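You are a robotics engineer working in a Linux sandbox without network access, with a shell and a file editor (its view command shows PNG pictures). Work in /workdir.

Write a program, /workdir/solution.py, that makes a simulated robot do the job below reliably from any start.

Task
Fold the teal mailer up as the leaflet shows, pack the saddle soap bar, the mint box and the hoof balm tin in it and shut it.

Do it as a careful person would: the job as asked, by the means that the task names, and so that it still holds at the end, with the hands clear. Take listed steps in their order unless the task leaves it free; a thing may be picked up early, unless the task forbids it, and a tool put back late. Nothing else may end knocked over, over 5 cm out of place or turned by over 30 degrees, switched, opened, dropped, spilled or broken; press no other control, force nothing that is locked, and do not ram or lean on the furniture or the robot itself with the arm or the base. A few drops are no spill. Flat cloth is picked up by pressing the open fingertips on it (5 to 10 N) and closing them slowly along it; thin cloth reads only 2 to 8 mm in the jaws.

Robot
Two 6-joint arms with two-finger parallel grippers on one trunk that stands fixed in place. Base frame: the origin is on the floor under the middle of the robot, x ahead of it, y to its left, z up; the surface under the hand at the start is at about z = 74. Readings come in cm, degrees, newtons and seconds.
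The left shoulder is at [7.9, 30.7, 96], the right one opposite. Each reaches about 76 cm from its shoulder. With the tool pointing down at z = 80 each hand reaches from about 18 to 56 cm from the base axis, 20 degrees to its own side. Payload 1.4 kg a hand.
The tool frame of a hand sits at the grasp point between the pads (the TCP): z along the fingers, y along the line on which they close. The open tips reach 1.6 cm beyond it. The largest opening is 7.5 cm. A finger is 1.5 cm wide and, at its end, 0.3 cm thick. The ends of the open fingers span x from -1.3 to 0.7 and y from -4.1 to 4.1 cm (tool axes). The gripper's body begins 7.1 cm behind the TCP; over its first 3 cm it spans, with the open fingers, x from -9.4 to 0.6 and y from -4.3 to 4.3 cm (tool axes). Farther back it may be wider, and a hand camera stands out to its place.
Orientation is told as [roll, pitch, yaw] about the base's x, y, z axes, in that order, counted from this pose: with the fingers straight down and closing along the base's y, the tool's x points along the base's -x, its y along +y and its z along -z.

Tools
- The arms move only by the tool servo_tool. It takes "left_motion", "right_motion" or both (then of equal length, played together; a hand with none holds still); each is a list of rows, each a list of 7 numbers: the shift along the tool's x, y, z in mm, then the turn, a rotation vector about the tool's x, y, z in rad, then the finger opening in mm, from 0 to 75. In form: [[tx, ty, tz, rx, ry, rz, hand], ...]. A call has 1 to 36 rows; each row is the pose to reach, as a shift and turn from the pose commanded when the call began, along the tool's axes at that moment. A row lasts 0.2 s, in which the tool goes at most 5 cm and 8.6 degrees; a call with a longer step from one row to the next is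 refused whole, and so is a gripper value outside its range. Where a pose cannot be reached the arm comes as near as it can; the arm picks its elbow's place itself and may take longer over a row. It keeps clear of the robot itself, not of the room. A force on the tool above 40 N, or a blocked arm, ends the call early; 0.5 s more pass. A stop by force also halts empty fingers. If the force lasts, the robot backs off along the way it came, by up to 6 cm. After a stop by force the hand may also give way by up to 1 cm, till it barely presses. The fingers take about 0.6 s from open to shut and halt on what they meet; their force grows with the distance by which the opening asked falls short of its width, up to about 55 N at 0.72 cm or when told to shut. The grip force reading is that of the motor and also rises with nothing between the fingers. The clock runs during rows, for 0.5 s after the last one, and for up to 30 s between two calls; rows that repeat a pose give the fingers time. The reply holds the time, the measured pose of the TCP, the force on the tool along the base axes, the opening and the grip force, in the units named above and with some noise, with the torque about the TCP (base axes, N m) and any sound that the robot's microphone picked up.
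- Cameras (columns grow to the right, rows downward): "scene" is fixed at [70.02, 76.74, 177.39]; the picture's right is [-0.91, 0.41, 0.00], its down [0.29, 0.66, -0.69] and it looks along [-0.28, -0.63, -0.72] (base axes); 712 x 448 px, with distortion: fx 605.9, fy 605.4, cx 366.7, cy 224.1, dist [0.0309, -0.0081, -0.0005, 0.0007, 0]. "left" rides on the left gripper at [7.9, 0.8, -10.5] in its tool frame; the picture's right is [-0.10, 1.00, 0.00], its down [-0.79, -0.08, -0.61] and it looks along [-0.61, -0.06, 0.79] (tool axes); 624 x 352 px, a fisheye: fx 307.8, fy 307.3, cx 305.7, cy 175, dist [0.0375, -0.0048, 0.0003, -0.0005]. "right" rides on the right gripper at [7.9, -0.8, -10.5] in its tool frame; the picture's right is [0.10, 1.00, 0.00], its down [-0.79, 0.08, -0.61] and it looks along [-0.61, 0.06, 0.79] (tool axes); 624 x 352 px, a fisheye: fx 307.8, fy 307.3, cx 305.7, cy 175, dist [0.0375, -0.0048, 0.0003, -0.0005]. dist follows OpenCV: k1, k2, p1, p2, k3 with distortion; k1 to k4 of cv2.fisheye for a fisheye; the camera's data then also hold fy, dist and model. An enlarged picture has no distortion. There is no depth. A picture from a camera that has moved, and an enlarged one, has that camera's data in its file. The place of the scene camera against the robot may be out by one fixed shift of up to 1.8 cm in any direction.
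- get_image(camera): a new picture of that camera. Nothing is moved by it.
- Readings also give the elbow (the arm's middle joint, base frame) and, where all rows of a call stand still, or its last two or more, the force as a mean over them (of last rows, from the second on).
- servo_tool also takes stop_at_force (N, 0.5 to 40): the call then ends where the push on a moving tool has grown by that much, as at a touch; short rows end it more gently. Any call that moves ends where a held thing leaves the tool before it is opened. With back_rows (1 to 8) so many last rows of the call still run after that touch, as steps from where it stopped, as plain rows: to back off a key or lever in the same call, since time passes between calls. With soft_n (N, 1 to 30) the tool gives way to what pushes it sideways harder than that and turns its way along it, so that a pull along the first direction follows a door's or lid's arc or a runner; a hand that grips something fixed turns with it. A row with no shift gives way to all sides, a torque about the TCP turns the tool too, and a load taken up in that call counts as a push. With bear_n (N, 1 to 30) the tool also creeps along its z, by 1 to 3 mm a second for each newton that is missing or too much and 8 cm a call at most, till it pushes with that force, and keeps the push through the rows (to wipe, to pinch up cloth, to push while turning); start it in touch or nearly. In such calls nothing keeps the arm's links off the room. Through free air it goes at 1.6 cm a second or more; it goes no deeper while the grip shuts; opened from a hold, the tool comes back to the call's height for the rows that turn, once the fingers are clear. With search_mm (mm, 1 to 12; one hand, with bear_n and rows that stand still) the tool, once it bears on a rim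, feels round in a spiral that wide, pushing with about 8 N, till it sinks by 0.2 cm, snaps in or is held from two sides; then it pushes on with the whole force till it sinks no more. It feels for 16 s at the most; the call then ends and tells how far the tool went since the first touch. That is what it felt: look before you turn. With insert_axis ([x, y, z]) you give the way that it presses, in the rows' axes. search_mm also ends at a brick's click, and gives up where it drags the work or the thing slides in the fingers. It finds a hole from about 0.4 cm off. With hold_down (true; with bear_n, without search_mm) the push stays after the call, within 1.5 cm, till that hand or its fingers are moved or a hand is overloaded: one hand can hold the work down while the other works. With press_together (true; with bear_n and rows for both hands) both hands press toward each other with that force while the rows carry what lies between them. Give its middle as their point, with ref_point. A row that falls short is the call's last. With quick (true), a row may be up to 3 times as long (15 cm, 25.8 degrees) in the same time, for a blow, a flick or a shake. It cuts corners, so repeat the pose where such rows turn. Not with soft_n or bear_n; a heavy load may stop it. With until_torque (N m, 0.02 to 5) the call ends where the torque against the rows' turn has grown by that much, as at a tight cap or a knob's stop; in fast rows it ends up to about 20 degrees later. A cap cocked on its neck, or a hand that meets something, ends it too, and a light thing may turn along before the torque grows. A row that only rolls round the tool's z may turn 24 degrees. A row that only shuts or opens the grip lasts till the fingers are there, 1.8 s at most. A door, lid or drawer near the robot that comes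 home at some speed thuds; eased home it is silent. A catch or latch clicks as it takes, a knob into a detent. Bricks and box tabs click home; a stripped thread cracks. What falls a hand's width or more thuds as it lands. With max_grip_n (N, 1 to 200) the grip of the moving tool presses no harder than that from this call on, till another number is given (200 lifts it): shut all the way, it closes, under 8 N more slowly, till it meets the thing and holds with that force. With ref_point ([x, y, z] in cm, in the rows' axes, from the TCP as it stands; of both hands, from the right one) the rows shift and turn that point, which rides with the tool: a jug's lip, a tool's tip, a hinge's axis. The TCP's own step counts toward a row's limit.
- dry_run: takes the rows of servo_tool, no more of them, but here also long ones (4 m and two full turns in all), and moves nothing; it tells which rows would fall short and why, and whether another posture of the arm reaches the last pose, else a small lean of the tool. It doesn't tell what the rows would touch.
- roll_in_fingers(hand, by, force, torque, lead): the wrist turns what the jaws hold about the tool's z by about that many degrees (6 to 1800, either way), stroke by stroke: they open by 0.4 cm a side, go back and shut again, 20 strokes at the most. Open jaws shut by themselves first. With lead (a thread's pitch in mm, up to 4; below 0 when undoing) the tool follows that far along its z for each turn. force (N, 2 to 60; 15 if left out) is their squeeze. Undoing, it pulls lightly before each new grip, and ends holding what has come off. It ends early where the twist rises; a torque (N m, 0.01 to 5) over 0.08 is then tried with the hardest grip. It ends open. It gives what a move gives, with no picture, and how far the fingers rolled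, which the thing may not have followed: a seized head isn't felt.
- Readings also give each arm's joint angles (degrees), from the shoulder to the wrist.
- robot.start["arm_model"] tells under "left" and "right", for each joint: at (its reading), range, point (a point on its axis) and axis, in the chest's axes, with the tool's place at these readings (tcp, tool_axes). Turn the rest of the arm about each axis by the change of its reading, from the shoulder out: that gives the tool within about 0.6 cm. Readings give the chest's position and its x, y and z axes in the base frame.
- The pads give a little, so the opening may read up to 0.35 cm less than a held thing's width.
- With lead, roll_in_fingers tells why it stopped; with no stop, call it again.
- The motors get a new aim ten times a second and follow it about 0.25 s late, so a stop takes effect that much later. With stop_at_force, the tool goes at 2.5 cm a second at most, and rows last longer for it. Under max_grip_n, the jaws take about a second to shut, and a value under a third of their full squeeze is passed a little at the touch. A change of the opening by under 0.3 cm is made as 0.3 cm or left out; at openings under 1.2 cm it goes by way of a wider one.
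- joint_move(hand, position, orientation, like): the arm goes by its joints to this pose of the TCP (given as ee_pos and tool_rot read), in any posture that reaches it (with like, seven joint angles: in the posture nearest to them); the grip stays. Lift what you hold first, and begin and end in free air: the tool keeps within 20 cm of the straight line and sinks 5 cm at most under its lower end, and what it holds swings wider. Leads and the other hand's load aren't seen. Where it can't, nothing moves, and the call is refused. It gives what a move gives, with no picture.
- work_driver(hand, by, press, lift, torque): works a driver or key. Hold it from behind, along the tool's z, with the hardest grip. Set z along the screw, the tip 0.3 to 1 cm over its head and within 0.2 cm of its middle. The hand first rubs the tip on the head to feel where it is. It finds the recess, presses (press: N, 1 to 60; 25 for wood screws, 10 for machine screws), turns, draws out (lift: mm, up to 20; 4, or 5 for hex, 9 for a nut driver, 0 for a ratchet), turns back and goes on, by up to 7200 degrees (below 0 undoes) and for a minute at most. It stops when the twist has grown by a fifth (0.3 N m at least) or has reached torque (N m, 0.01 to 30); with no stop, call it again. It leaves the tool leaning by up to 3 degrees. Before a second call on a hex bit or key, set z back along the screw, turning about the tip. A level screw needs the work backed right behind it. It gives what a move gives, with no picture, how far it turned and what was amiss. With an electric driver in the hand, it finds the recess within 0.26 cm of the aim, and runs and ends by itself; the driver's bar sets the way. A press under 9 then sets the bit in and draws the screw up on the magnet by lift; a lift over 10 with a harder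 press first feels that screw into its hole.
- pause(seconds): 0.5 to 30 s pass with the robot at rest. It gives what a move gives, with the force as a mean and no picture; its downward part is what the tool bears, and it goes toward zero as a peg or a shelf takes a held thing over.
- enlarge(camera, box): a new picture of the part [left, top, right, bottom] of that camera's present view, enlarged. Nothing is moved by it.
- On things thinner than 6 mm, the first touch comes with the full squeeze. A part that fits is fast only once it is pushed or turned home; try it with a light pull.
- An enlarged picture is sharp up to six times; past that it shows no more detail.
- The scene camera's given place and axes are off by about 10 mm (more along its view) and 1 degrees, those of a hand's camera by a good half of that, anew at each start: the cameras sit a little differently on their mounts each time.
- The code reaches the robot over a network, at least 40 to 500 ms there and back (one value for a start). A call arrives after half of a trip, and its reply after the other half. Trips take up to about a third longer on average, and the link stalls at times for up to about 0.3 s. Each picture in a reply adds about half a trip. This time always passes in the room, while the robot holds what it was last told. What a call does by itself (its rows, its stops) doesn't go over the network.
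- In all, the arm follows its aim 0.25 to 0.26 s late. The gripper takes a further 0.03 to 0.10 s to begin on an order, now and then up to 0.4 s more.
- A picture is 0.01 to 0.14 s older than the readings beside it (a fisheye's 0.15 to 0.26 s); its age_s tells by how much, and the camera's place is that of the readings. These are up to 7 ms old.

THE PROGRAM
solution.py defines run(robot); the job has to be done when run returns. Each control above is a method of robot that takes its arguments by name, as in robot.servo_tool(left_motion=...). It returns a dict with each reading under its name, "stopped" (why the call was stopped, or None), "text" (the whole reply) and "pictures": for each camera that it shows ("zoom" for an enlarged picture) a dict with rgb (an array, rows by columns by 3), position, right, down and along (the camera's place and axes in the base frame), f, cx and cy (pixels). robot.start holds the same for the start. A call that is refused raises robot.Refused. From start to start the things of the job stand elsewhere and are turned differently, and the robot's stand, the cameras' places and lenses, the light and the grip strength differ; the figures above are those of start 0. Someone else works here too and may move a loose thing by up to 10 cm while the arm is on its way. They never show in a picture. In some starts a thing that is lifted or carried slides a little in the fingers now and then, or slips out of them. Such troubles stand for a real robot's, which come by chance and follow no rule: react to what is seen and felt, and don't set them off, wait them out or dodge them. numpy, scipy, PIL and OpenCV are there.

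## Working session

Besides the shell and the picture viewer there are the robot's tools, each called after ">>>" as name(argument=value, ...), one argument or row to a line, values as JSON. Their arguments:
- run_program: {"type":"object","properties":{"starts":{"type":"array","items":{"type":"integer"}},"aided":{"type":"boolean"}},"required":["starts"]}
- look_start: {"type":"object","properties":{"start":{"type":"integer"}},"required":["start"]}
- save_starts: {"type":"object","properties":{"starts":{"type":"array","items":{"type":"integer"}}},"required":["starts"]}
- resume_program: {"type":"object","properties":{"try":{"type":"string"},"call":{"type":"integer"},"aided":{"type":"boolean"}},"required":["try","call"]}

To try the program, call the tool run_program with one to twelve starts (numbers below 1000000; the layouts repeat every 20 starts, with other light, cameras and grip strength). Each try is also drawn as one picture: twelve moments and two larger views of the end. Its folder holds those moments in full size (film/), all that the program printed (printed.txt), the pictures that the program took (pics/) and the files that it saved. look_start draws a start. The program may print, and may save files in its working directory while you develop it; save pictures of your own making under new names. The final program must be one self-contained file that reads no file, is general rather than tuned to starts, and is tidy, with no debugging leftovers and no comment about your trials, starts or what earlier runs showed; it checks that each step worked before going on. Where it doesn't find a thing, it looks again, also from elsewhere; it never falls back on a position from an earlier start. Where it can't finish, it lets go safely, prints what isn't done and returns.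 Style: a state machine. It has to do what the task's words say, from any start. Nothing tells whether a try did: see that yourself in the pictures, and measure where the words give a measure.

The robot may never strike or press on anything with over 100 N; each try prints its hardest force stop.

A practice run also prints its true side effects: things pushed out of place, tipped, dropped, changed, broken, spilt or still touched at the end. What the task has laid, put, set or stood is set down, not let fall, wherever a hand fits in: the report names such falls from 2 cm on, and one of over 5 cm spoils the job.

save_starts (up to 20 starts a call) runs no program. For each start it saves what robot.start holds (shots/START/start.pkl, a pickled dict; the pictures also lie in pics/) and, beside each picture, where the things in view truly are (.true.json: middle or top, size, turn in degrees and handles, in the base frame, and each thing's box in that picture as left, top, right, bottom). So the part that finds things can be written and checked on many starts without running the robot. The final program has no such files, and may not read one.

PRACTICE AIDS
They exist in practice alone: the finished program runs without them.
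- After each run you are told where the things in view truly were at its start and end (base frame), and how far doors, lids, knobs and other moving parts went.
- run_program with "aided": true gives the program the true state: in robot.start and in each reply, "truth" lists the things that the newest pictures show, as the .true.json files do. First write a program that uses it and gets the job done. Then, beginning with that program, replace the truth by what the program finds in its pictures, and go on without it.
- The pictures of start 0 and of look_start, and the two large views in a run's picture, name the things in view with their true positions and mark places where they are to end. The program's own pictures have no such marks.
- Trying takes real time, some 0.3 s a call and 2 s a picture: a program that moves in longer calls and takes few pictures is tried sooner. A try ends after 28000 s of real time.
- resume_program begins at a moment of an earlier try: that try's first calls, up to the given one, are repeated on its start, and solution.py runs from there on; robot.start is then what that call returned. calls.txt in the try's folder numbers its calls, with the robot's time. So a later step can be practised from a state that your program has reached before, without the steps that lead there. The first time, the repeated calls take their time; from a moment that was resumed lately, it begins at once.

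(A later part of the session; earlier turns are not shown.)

```bash
cd /workdir && ls dev src && wc -l src/*.py && cat dev/o.py
```

```text
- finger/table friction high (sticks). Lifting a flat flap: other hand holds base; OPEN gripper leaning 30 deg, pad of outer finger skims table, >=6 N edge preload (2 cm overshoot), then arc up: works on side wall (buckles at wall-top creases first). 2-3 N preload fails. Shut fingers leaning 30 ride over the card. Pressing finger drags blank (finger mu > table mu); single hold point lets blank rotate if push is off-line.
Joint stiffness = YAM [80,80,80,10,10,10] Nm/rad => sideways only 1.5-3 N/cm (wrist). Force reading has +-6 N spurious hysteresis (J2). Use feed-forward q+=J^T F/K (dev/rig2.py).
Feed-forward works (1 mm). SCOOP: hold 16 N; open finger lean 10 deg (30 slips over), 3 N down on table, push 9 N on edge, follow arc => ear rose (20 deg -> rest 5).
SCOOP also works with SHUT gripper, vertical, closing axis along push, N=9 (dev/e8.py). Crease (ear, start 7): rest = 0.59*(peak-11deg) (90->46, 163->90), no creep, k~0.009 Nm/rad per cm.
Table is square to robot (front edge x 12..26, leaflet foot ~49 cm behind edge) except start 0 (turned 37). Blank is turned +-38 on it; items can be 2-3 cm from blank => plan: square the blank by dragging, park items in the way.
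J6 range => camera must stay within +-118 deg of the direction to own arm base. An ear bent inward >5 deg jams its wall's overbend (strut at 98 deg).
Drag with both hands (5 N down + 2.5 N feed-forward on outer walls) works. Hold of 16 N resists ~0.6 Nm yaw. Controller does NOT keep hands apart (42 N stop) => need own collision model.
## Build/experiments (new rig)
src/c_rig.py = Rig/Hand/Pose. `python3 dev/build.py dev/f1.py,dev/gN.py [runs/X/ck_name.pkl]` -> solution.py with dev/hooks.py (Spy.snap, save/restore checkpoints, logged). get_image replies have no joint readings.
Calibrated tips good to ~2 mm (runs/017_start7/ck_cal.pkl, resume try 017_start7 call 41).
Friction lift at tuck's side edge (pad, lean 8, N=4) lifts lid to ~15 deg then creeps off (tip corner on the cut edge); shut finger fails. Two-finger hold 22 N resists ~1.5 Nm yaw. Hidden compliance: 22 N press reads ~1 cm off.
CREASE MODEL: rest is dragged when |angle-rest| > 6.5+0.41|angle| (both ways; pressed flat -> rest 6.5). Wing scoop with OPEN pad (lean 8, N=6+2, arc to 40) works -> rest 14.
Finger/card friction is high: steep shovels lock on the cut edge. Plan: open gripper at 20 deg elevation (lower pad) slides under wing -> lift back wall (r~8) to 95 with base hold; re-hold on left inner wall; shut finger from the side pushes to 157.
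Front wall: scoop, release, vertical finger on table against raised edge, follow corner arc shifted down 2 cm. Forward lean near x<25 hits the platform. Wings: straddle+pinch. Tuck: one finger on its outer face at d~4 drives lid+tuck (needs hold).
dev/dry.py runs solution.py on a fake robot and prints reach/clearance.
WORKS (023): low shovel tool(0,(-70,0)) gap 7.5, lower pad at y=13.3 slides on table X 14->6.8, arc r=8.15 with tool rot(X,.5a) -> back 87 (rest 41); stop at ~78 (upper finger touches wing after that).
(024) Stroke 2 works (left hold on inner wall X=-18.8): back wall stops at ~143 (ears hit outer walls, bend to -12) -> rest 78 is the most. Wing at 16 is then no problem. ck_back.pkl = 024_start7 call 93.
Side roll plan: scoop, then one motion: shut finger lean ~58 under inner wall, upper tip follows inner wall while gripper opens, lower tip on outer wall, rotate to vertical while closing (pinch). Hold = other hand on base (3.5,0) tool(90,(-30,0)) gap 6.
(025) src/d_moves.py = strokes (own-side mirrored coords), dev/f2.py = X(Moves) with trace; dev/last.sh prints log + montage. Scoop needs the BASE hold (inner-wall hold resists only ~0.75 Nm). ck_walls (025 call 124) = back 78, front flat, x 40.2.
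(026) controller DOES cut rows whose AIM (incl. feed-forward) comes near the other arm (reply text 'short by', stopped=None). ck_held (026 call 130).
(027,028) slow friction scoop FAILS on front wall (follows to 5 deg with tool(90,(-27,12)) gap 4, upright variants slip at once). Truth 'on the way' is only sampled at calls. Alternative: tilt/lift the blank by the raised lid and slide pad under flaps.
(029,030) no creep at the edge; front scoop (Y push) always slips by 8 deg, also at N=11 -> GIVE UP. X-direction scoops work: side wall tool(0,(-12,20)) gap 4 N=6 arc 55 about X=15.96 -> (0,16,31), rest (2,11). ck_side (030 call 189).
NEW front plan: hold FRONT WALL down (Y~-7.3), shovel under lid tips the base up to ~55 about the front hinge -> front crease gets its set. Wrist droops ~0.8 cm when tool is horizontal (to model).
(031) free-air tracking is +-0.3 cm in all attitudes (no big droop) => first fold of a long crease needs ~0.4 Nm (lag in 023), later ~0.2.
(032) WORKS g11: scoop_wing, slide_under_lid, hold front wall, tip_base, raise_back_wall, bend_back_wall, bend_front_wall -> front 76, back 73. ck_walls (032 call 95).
(033,034) PLATFORM keep-out really: x<17.3 for z<85 (camera centre x>=19.6 or z>=87.7), arm base columns r 6.5. A cut row ends the call and the commanded pose stays there -> rig must re-sync (plan: joint_move to standby after a Setback).
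(035) ears work (front 94, back 80). CREASES HAVE A FRICTION BAND ~16 deg wide: wall rests 76 from above, 60 from below; ear fold pushes the walls out -> re-push them after the last ear. Side scoop must be off the tab (Y=2.8).
(036) re-push of walls, side scoop (Y=2.8) and raise_side WORK (ck_raised 036 call 143). Ears do NOT stop the outer wall: roll needs ~zero net X force. Inner crease takes 90 first, then the top crease.
(037) roll with s=4 tracks well but ends top 53/inner 123, no click. Crease = plateau moment ~0.9 N cm/cm beyond 15 deg (weaker inner crease takes all). Top crease must be loaded on its own (tip near corner, slide down).
(038) s=1.5 roll: top reaches 64 then is blocked (ear corners, walls at 70-76 -> need walls >=82). Testing harder overbend of front/back walls.
(039) hard press on back wall: 8N 139, 15N 143, 23N 149, 31N 155 (ears bend out to -49, rest -32) -> wall rests 92. Front stroke needs >=5 N feed-forward (3 N failed). ck_back (039 call 94).
(040) DWELL matters: holding ~8 s adds +7.5 deg to rest. Front: 8 N at r 5.9 -> 146 -> rest 87 (ears -9); 16 N -> 161 -> rest 96 (ears -41).
(041) hold at X=16.5 failed (blank pivoted). Two-finger holds load one finger only unless tilt is right (tilt stiffness ~25-40 Nm/rad with stuck tips) -> design holds as SINGLE POINT with push line through it, or use big r (12) on the lid for low force.
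(042) J5 motor sticks out 9 cm from wrist (dev/body.py); any touch of wrist/forearm with the card = 'arm blocked' stop. Base hold is strong because card-table contact is at the panel corners (mu~0.37*N*10cm) even with a single finger.
(043) CLASP (pinch front wall, 18 N down) is a rock-solid hold for ears/scoop and keeps clear of the lid. ck_upright (043 call 124): front 89, back 92, right ears 97/94. Roll needs forward lean 35 to clear wing/lid.
(044) raise_side sweeps the raised wing (inner wall's path |Y|<4.83) and pushes the back wall out to 76-79; top crease then stops at 70-77, no click. Wing must be <=0 or back wall leaning out while the inner wall passes over.
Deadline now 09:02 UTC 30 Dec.
dev:
alldry.sh
body.py
build.py
col.py
dry.py
dry2.py
e1.py
e2.py
e3.py
e4.py
e5.py
e6.py
e7.py
e8.py
e9.py
est.py
f1.py
f2.py
fi.py
fi2.py
fv.py
g1.py
g10.py
g11.py
g12.py
g13.py
g14.py
g15.py
g16.py
g17.py
g18.py
g19.py
g2.py
g20.py
g21.py
g22.py
g23.py
g24.py
g25.py
g26.py
g27.py
g28.py
g29.py
g3.py
g30.py
g31.py
g32.py
g33.py
g34.py
g35.py
g36.py
g37.py
g38.py
g39.py
g4.py
g5.py
g6.py
g7.py
g8.py
g9.py
hooks.py
k1.py
kin0.py
lab.py
last.sh
lay.py
lib0.py
lk.py
montage.py
o.py
range.py
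reach.py
recs.py
rect.py
rig1.py
rig2.py
short.sh
starts.py
t1.py
top.py
vis0.py
w.py
x0.py
x1.py

src:
a_base.py
b_model.py
c_rig.py
d_moves.py
e_items.py
f_job.py
  178 src/a_base.py
  496 src/b_model.py
  159 src/c_rig.py
  440 src/d_moves.py
  126 src/e_items.py
  475 src/f_job.py
 1874 total
```

```bash
cd /workdir && cat src/f_job.py
```

```text
# ---------------------------------------------------------------- the job

LOOK = Pose(vec(14, -4, 17), tool(55, (-28, 18)), 7.5)
ASIDE = Pose(vec(25, -4, 16), tool(35, (-20, 10)), 7.5)
SURVEY = [Pose(vec(*tip), tool(yaw, lean), 7.5) for tip, yaw, lean in (
    ((22, -9, 22), 0, (0, 0)), ((30, -4, 21), -65, (8, 8)), ((24, 3, 20), -10, (0, 14)),
    ((17, -5, 21), 70, (-8, 0)), ((15, -6, 15), 30, (-25, 0)))]
CLOSE_VIEWS = [Pose(vec(*tip), tool(yaw, lean), 7.5) for tip, yaw, lean in (
    ((16, 0, 7), 20, (10, 0)), ((8, -9, 8), 0, (0, 28)), ((3, -2, 8), -45, (0, 5)), ((6, 5, 10), 0, (0, 22)),
    ((5, 0, 8), 0, (-30, 0)), ((6, -5, 9), 45, (-18, 18)), ((8, 0, 8), 80, (-40, 0)), ((10, 3, 10), 60, (0, 0)))]

# Outlines on one side of the mailer: what has to lie on the table, and what the card and the hands take up
# in front of the leaflet.
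FOOTING = [(10, -6), (10, 6), (2, -9.5)]
FLAT_OUTLINE = [(0, 28), (7, 27.6), (14, 19.5), (19, 14)]
LEAD_OUTLINE = [(25, 21), (29, 18), (31, 14)]
WORK_OUTLINE = [(0, 20), (12, 21), (25, 21), (33, 17), (39, 3)]

# Boxes (middle X, Y, half width, half depth) that the card sweeps, or in which the fingers pass low over the table.
BLANK_ZONES = [(0, 0, 22.6, 5.4), (0, 4.8, 13.7, 16.3), (0, 24, 7.8, 3.2)]
SHOVEL_ZONE = (18, 14.5, 5.5, 7.5)
WORK_ZONES = [(0, 0.5, 31, 6.5), (0, 15, 14.5, 28.5)]

SHUT = {'lid': 90, 'tuck': 90, 'left wing': 90, 'right wing': 90}
TRIES = 4


def outline(mailer, points, sides=(-1, 1)):
    return mailer.world([(side * x, y, 0) for side in sides for x, y in points])


class Plan:
    """The place for the first creases, which need the most room, the place for all the rest,
    and the hand that leads the first creases."""

    def __init__(self, ground):
        self.ground = ground
        grid = [SQUARE.but({'x': x, 'y': y, 'yaw': yaw})
                for x in np.arange(29.5, 42) for y in np.arange(-8, 9, 2) for yaw in (-95, -90, -85)]
        self.first, self.lead = min(((mailer, hand) for hand in ('right', 'left') for mailer in grid), key=self.flat_cost)
        self.work = min(grid, key=lambda mailer: self.cost(mailer, outline(mailer, WORK_OUTLINE), 1.2))

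    def cost(self, mailer, reach, x_spread):
        lack = (np.maximum(-on_map(self.ground.room, reach), 0).max()
                + np.maximum(0.5 - on_map(self.ground.table, outline(mailer, FOOTING)), 0).max())
        return (4 * lack + ((mailer['x'] - SQUARE['x']) / x_spread) ** 2
                + (mailer['y'] / 5) ** 2 + ((mailer['yaw'] + 90) / 4) ** 2)

    def flat_cost(self, choice):
        mailer, hand = choice
        reach = np.vstack([outline(mailer, FLAT_OUTLINE), outline(mailer, LEAD_OUTLINE, [SIDE[hand]])])
        return self.cost(mailer, reach, 6)

    def clearance(self, points, blank):
        """How far points lie from where the card and the fingers have yet to pass; blank is the mailer while flat."""
        zones = [(self.work, zone) for zone in WORK_ZONES]
        if blank:
            zones.append((self.first, vec(SIDE[self.lead], 1, 1, 1) * SHOVEL_ZONE))
            zones += [(blank.toward(self.first, part), zone) for part in (0.25, 0.5, 0.75, 1) for zone in BLANK_ZONES]
        beyond = np.array([np.abs(mailer.local(points)[..., :2] - zone[:2]) - zone[2:] for mailer, zone in zones])
        return (np.linalg.norm(np.maximum(beyond, 0), axis=-1) + np.minimum(beyond.max(-1), 0)).min(0)

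    def parking_place(self, item, spot, taken, blank, farthest):
        """The nearest place for this thing that is out of the way, handy and clear of the points that are taken."""
        hand, points = hand_for(spot.centre), MAP_POINTS[::2, ::2].reshape(-1, 3)
        reach = np.linalg.norm((points - arm_base(SIDE[hand]))[:, :2], axis=1)
        points, reach = points[(reach > 28) & (reach < farthest)], reach[(reach > 28) & (reach < farthest)]
        corners = footprint(item, points, bearing(hand, points))
        clear, inside = self.clearance(corners, blank).min(-1), on_map(self.ground.table, corners).min(-1)
        apart = np.min([np.linalg.norm(corners - point, axis=-1).min(-1) for point in taken] or [clear + 9], 0)
        lacks = [(3 - clear) / 2, 5 * (1.2 - clear), (4 - inside) / 2, 5 * (1 - inside), (5 - apart) / 2, 5 * (2.5 - apart),
                 32 - reach, 30 - points[:, 0], 10 + SIDE[hand] * points[:, 1]]
        cost = 10 * np.maximum(lacks, 0).sum(0) + np.linalg.norm(points - spot.centre, axis=1) + np.abs(reach - 40) / 2
        return points[cost.argmin()]


class Job(Moves):
    """A state machine: after each step it looks, and the next state follows from what it then finds undone."""

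    def __init__(self, robot):
        super().__init__(Rig(robot), None)
        self.carrier = Carrier(self.rig)
        self.sessions, self.calibrated = [], False
        self.ground = self.plan = self.lead = self.tin_hand = None
        self.spots, self.packed, self.locked = {}, set(), set()
        self.tries = Counter()

    def run(self):
        while state := self.next_state():
            self.tries[state] += 1
            if self.tries[state] > TRIES * (3 if state == ('shift',) else 1):
                print('Not done:', ' '.join(state).replace('_', ' '), 'and what follows it.')
                return
            self.attempt(state)

    def attempt(self, state):
        try:
            getattr(self, state[0])(*state[1:])
        except (Setback, self.rig.robot.Refused) as setback:
            print(' '.join(state), '-', setback)
            self.recover()

    def next_state(self):
        mailer = self.mailer
        if mailer is None:
            return ('survey',)
        ears = {hand: min(mailer[f'{hand} front ear'], mailer[f'{hand} back ear']) for hand in HANDS}
        begun, flat = max(ears.values()) > 40, self.flat()
        if len(self.packed) == len(ITEMS) and self.opening() < 60:
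            return None if self.opening() < 4 else ('press',) if self.opening() < 31 else ('close',)
        for item in ITEMS:
            if not self.locked and self.in_the_way(item):
                return 'park', item.name
        if not mailer.near(self.plan.first if flat else self.plan.work, 2.2, 4.5):
            return ('shift',)
        if not self.calibrated:
            return ('calibrate',)
        if flat:
            return ('crease',)
        for wall in ('back', 'front'):
            if not begun and mailer[wall] < 80 - 4 * self.tries[wall + '_wall',]:
                return (wall + '_wall',)
        for hand in (OTHER[self.lead], self.lead):
            if ears[hand] < 78 and mailer[f'{hand} outer'] < 70:
                return 'ears', hand
        for hand in (self.lead, OTHER[self.lead]):
            if not self.rolled(hand):
                return 'side', hand
            if hand not in self.locked:
                return 'lock', hand
        for item in ITEMS:
            if item.name not in self.packed:
                return 'pack', item.name
        if mailer['tuck'] < 65 and min(mailer[f'{hand} wing'] for hand in HANDS) < 40:
            return ('tuck',)
        for hand in HANDS:
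            if mailer[f'{hand} wing'] < 84 - 2 * self.tries['wing', hand]:
                return 'wing', hand
        return ('close',)

    def rolled(self, hand):
        return self.mailer[f'{hand} outer'] > 80 and self.mailer[f'{hand} top'] + self.mailer[f'{hand} inner'] > 165

    def flat(self):
        """The mailer, as long as its front and back creases are not broken."""
        if min(self.mailer['back'] - 22, self.mailer['front'] - 7) < 0:
            return self.mailer

    def in_the_way(self, item):
        spot = self.spots.get(item.name)
        return spot and self.plan.clearance(footprint(item, spot.centre, spot.heading), self.flat()).min() < 0.5

    # ------------------------------------------------------------ looking

    def both(self, pose, mailer=None, **options):
        self.rig.move({hand: arm.sweep(self.placed(hand, pose, mailer or self.stand()))
                       for hand, arm in self.rig.hands.items()}, speed=3.5, turn=7, **options)

    def stand(self):
        """The frame for looking and waiting: the mailer's, as far as that is safe for the hands."""
        return SQUARE.but({'x': np.clip(self.mailer['x'], 34, 41), 'y': np.clip(self.mailer['y'], -8, 8)})

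    def look(self, expected=None):
        """Finds the mailer anew, starting from the creases' expected angles."""
        self.mailer = self.mailer.but(expected or {})
        self.both(LOOK, rest=5)
        self.mailer = self.measure([self.rig.view(hand) for hand in HANDS])

    def measure(self, views):
        fixed = [name for hand in self.locked for name in side_creases(hand)]
        mailer, self.agreement = estimate(views, self.mailer, [name for name in CREASES if name not in fixed])
        return mailer

    def in_box(self, points):
        return np.all(np.abs(self.mailer.local(points)[..., :2]) < (8, 4.6), -1)

    def find(self, item, views, boxed=False):
        if boxed:
            return find_item(item, views, self.in_box, CARD)
        return find_item(item, views, lambda points: on_map(self.ground.table, points) > 0)

    def fit_arms(self, blank, views):
        """Adds these views of the flat blank to the arms' calibration; gives the blank's true place."""
        sessions = self.sessions + [(blank, [view for view in views if fit_camera(view, blank) > 50])]
        for _ in range(2):
            if min(sum(view.hand == hand for view in sessions[-1][1]) for hand in HANDS) < 2:
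                raise Setback('too few pictures show the blank')
            blanks, misfits = calibrate(self.rig.hands, sessions)
            good = iter(misfits < 3)
            sessions = [(blank, [view for view in views if next(good)]) for blank, (_, views) in zip(blanks, sessions)]
            if misfits.max() < 3:
                break
        self.sessions = sessions
        self.rig.wait()
        for view in views:
            arm = self.rig.hands[view.hand]
            view.eye, view.axes = arm.camera(view.q + arm.deviation(view.q, view.lead))
        for arm in self.rig.hands.values():
            arm.recalibrated(self.rig.reply)
        return blanks[-1]

    def survey(self):
        views = []
        for pose in SURVEY:
            self.both(pose, SQUARE, rest=5)
            views += [self.rig.view(hand) for hand in HANDS]
        blank = search_blank(views)
        if blank is None:
            raise Setback('no flat mailer is in sight')
        self.mailer = self.fit_arms(blank, views)
        self.ground = Ground(views, self.mailer)
        self.plan = Plan(self.ground)
        self.lead = self.plan.lead
        self.spots = {item.name: spot for item in ITEMS if (spot := self.find(item, views))}

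    def calibrate(self):
        views, stand = [], self.stand().but({'x': max(self.mailer['x'], 36)})
        self.both(ASIDE)
        for hand, arm in self.rig.hands.items():
            for pose in [self.placed(hand, pose, stand) for pose in CLOSE_VIEWS] + [self.placed(hand, LOOK, self.stand())]:
                if arm.ease(pose) > 0:
                    self.rig.move({hand: [pose]}, speed=3, turn=6, rest=5)
                    views.append(self.rig.view(hand))
            self.go(hand, ASIDE, speed=3.5)
        self.mailer = self.fit_arms(self.mailer, views)
        self.calibrated = True
        self.look()

    def recover(self):
        """Lets go, backs out the way that the fingers came, and looks."""
        for _ in range(3):
            try:
                self.back_out()
                if self.mailer:
                    self.look()
                return
            except (Setback, self.rig.robot.Refused) as setback:
                print('backing out -', setback)

    def back_out(self):
        rig, paths = self.rig, {}
        if rig.adrift:
            rig.regain()
        if rig.laden:
            self.carrier.put_aside(rig.laden)
        for hand, arm in rig.hands.items():
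            held = rig.at(hand).gap
            free = Pose(arm.pose.tip, arm.pose.R, min(held + 2, 7.5) if held > 0.1 else 0)
            away = [free._replace(tip=free.tip - back * free.R[:, 2] + rise * EZ) for back, rise in ((8, 1), (5, 1), (0, 5))]
            low = free.tip[2] < TABLE + 18
            paths[hand] = [free._replace(gap=arm.pose.gap), free, free, max(away, key=lambda pose: min(arm.ease(pose), 0)) if low else free]
        rig.move(paths, speed=1.5)

    # ------------------------------------------------------------ folding

    def shift(self):
        mailer, goal = self.mailer, self.plan.first if self.flat() else self.plan.work
        if mailer['front'] > 60:
            self.rig.move({OTHER[self.lead]: [self.placed(OTHER[self.lead], ASIDE, self.stand())]})
            self.drag_by_wall(self.lead, goal)
        else:
            self.drag(goal, [(12.5, 0), (19, 0)] + ([(11, 8), (10.5, 17)] if mailer['back'] < 12 else []))
        self.look()

    def crease(self):
        """Breaks the front and the back crease, from under the lid."""
        lead, other = self.lead, OTHER[self.lead]
        cramped = np.clip((34.5 - self.mailer['x']) / 5, 0, 1)
        self.go(lead, Pose(vec(20, 10, 12), tool(10, (-15, 12)), 3.5))
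        self.hold(other, 7, 15.5, 21, 3 + 12 * sind(self.mailer['back']), (-33, 8), 0.2)
        if self.mailer[f'{lead} wing'] < 8:
            self.scoop_wing(lead)
        self.slide_under_lid(lead)
        if self.where(lead)[0] > 7.8:
            raise Setback('the finger did not get under the lid')
        self.let_go(other, 3)
        self.hold(other, 2, -7.4, 22, 2.5, (-30 + 12 * cramped, -12 * cramped))
        self.tip_base(lead)
        self.let_go(other, 4)
        self.hold(other, 6.5, 0.3, 23, 3, (-35, 10 - 5 * cramped))
        self.raise_back_wall(lead)
        self.let_go(other, 8)
        self.go(lead, Pose(vec(21, 8, 12), tool(20, (-45, 10)), 7.5))
        self.look({'front': 18, 'back': 42, f'{lead} wing': 14})

    def back_wall(self):
        lead, other = self.lead, OTHER[self.lead]
        self.go(lead, Pose(vec(23, 5, 14), tool(50, (-48, 5)), 7.5))
        self.hold(other, 5.5, -1.5, 25, 4, (-38, 12))
        self.bend_back_wall(lead, 11 + 4 * self.tries['back_wall',])
        self.let_go(other, 8)
        self.look({'back': 87, 'lid': -38, 'left back ear': -34, 'right back ear': -34})

    def front_wall(self):
        lead, other = self.lead, OTHER[self.lead]
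        self.go(lead, Pose(vec(17, -10, 10), tool(85, (-38, 8))))
        self.hold(other, 5.5, 1.8, 25, 5)
        self.bend_front_wall(lead, 8 + 4 * self.tries['front_wall',])
        self.let_go(other, 10)
        self.look({'front': 87, 'left front ear': -14, 'right front ear': -14})

    def ears(self, hand):
        other, due = OTHER[hand], [wall for wall in ('front', 'back') if self.mailer[f'{hand} {wall} ear'] < 78]
        self.go(hand, Pose(vec(22, -2, 11), tool(10, (-48, 0))))
        self.clasp(other)
        self.mailer = self.mailer.but({'front': 90})
        for wall in due:
            self.fold_ear(hand, wall)
        self.go(hand, Pose(vec(22, 0, 12), tool(30, (-40, 0))))
        self.unclasp(other)
        self.look({'front': 84, 'back': min(self.mailer['back'], 72), **{f'{hand} {wall} ear': 93 for wall in due}})

    def side(self, hand):
        other = OTHER[hand]
        self.go(hand, Pose(vec(22, -1, 11), tool(10, (-48, 10))))
        self.clasp(other)
        if self.mailer['back'] < 84:
            self.right_back_wall(hand)
        self.raise_side(hand)
        if not self.roll_side(hand):
            raise Setback('the inner wall did not roll over')
        self.unclasp(other)
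        self.go(other, Pose(vec(22, -3, 14), tool(0, (-25, 15)), 5))
        if self.lock_side(hand):
            self.locked.add(hand)
        self.unclasp(hand)
        self.look({'front': 88, 'back': 88, **{f'{hand} {part}': 90 for part in ('outer', 'top', 'inner', 'front ear', 'back ear')}})

    def lock(self, hand):
        self.go(OTHER[hand], ASIDE)
        self.straddle_side(hand)
        if self.lock_side(hand, 12 + 4 * self.tries['lock', hand]) or self.tries['lock', hand] > 1:
            self.locked.add(hand)
        self.unclasp(hand)
        self.look()

    def tuck(self):
        """One hand holds the lid upright while the other folds the tuck flap and the wing on its side."""
        holder = min(HANDS, key=lambda hand: (self.mailer[f'{hand} wing'] > 40, SIDE[hand] * (self.mailer['y'] + 1.5) < 0))
        other = OTHER[holder]
        self.go(holder, Pose(vec(24, 3, 15), tool(45, (-45, 0)), 7.5))
        self.clasp(other, force=12, height=3, opening=4)
        self.clasp_lid(holder)
        self.unclasp(other)
        self.go(other, Pose(vec(14, 2, 24), tool(70, (-45, 16))))
        self.fold_tuck(other)
        if self.mailer[f'{other} wing'] < 84:
            self.go(other, Pose(vec(16, 4, 23), tool(50, (-50, 0))), Pose(vec(20, 7, 16), tool(10, (-65, 10))))
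            self.fold_wing(other, 0.7, 155)
        self.unclasp(holder)
        self.look({'lid': -8, 'tuck': 80, f'{other} wing': 92})

    def wing(self, hand):
        other = OTHER[hand]
        self.go(hand, Pose(vec(24, 7, 15), tool(30, (-60, 10))))
        self.clasp(other, force=14, height=3, opening=4)
        self.fold_wing(hand, 1.9, 162 + 3 * self.tries['wing', hand])
        self.unclasp(other)
        self.look({f'{hand} wing': 88})

    def over_lid(self):
        """Brings the nearer hand over the lid and the other one aside."""
        hand = 'right' if self.mailer['y'] < 1.5 else 'left'
        self.go(OTHER[hand], ASIDE)
        self.go(hand, Pose(vec(14, 0, 23), tool(70, (-40, 10)), 6))
        return hand

    def close(self):
        hand = self.over_lid()
        self.take_lid(hand)
        self.lower_lid(hand)
        self.press_lid(hand, 12)
        self.look(SHUT)

    def press(self):
        hand = self.over_lid()
        self.go(hand, self.pressing_lid(self.opening() + 25, 0))
        self.go(hand, self.pressing_lid(self.opening(), 2), speed=0.8)
        self.press_lid(hand, 12 + 3 * self.tries['press',])
        self.look(SHUT)

    # ------------------------------------------------------------ packing

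    def search(self, item):
        """Looks for a thing from one place after another."""
        for pose in SURVEY[:4]:
            self.both(pose, SQUARE, rest=5)
            if spot := self.find(item, [self.rig.view(hand) for hand in HANDS]):
                return spot
        raise Setback(f'the {item.name} is not in sight')

    def parking_place(self, item, spot, farthest):
        taken = [point for other in ITEMS if other != item and other.name in self.spots
                 for point in footprint(other, *self.spots[other.name][:2])]
        return self.plan.parking_place(item, spot, taken, self.flat(), farthest)

    def look_closely(self, item, grasp, spot, tolerance):
        """Whether the hand's camera finds the thing where the grasp expects it; and both, set right."""
        found = self.find(item, [self.rig.view(grasp.hand)])
        if not found:
            return False, grasp, None
        turn = wrap(found.heading - grasp.heading, 180) if item.length > item.width else 0
        agreed = np.linalg.norm(found.centre - spot.centre) < tolerance and abs(turn) < 12
        return agreed, grasp._replace(heading=grasp.heading + turn), found

    def pick(self, item, leans=LEANS):
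        """Finds the thing, brings it within reach if need be, and takes it once a close look agrees."""
        spot = self.spots.pop(item.name, None)
        self.both(ASIDE)
        for _ in range(6):
            spot = spot or self.search(item)
            grasp = self.carrier.plan_grasp(item, spot, self.mailer, leans)
            if grasp is None:
                spot = self.carrier.fetch(item, spot, self.parking_place(item, spot, 44), self.mailer)
                spot = self.carrier.plan_grasp(item, spot, self.mailer, leans) and spot
                continue
            self.carrier.hover(grasp, spot)
            agreed, grasp, spot = self.look_closely(item, grasp, spot, 2.0)
            if agreed:
                self.carrier.reach_round(grasp, spot)
                agreed, grasp, spot = self.look_closely(item, grasp, spot, 1.2)
                if agreed:
                    self.carrier.take(item, grasp, spot)
                    return grasp, spot
                self.carrier.back_off(grasp.hand)
        raise Setback(f'the {item.name} could not be taken')

    def park(self, name):
        item = next(item for item in ITEMS if item.name == name)
        grasp, spot = self.pick(item)
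        goal = self.parking_place(item, spot, 49 + min(grasp.lean, 15) / 3)
        grasp = grasp._replace(heading=bearing(grasp.hand, goal))
        self.carrier.travel(grasp.hand, over(goal, *grasp[1:], GRIP_HEIGHT + 3, 0), 0)
        self.carrier.set_down(item, grasp, goal)
        self.spots[name] = self.find(item, [self.rig.view(grasp.hand)]) or self.search(item)
        self.rig.move({grasp.hand: [over(goal, *grasp[1:], 14, 7.5)]}, speed=3.5)

    def pack(self, name):
        """The boxes go in side by side against the back wall, and the tin beside them, on the side that it comes from."""
        item = next(item for item in ITEMS if item.name == name)
        tin = item.length == item.width
        if not self.tin_hand:
            self.tin_hand = hand_for((self.spots.get(ITEMS[-1].name) or self.search(ITEMS[-1])).centre)
        side = SIDE[self.tin_hand]
        if tin:
            self.make_room(self.tin_hand)
        grasp, _ = self.pick(item, LEANS[:2] if tin else LEANS)
        hand, mailer = grasp.hand, self.mailer
        grasp = grasp._replace(heading=mailer['yaw'] + 90 + 90 * side * tin)
        slot, beside = mailer.world(side * item.slot * EX), mailer.world(vec(19 * SIDE[hand], -1, 0))
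        self.carrier.travel(hand, over(beside, *grasp[1:], GRIP_HEIGHT + 2, 0), 0)
        self.carrier.check_hold(item, hand)
        self.rig.move({hand: [over(place, *grasp[1:], GRIP_HEIGHT + HEIGHT + 1.8, 0) for place in (beside, slot)]}, rest=4)
        self.carrier.set_down(item, grasp, slot, CARD, mailer.R @ (-0.8 * side * EX if tin else 1.1 * EY))
        self.rig.move({hand: [over(slot, *grasp[1:], 12, 7.5, 3)]}, rest=4)
        if self.find(item, [self.rig.view(hand)], True):
            self.packed.add(name)
        self.look()

    def make_room(self, hand):
        """Opens the fingers between the side wall and the boxes, which slides these together and away from it."""
        def pose(z, inner, outer):
            return Pose(vec((inner + outer) / 2, 1.1, z), tool(0, (0, 15)), outer - inner)

        self.go(OTHER[hand], ASIDE)
        self.go(hand, pose(10, 4.9, 6.1))
        self.go(hand, pose(1, 4.9, 6.1), speed=1.5, rest=1)
        self.go(hand, pose(1, 2.2, 7), speed=0.3, rest=2)
        self.go(hand, pose(1, 3, 6.6), pose(11, 3, 6.6), speed=1.5)


def run(robot):
    Job(robot).run()
```

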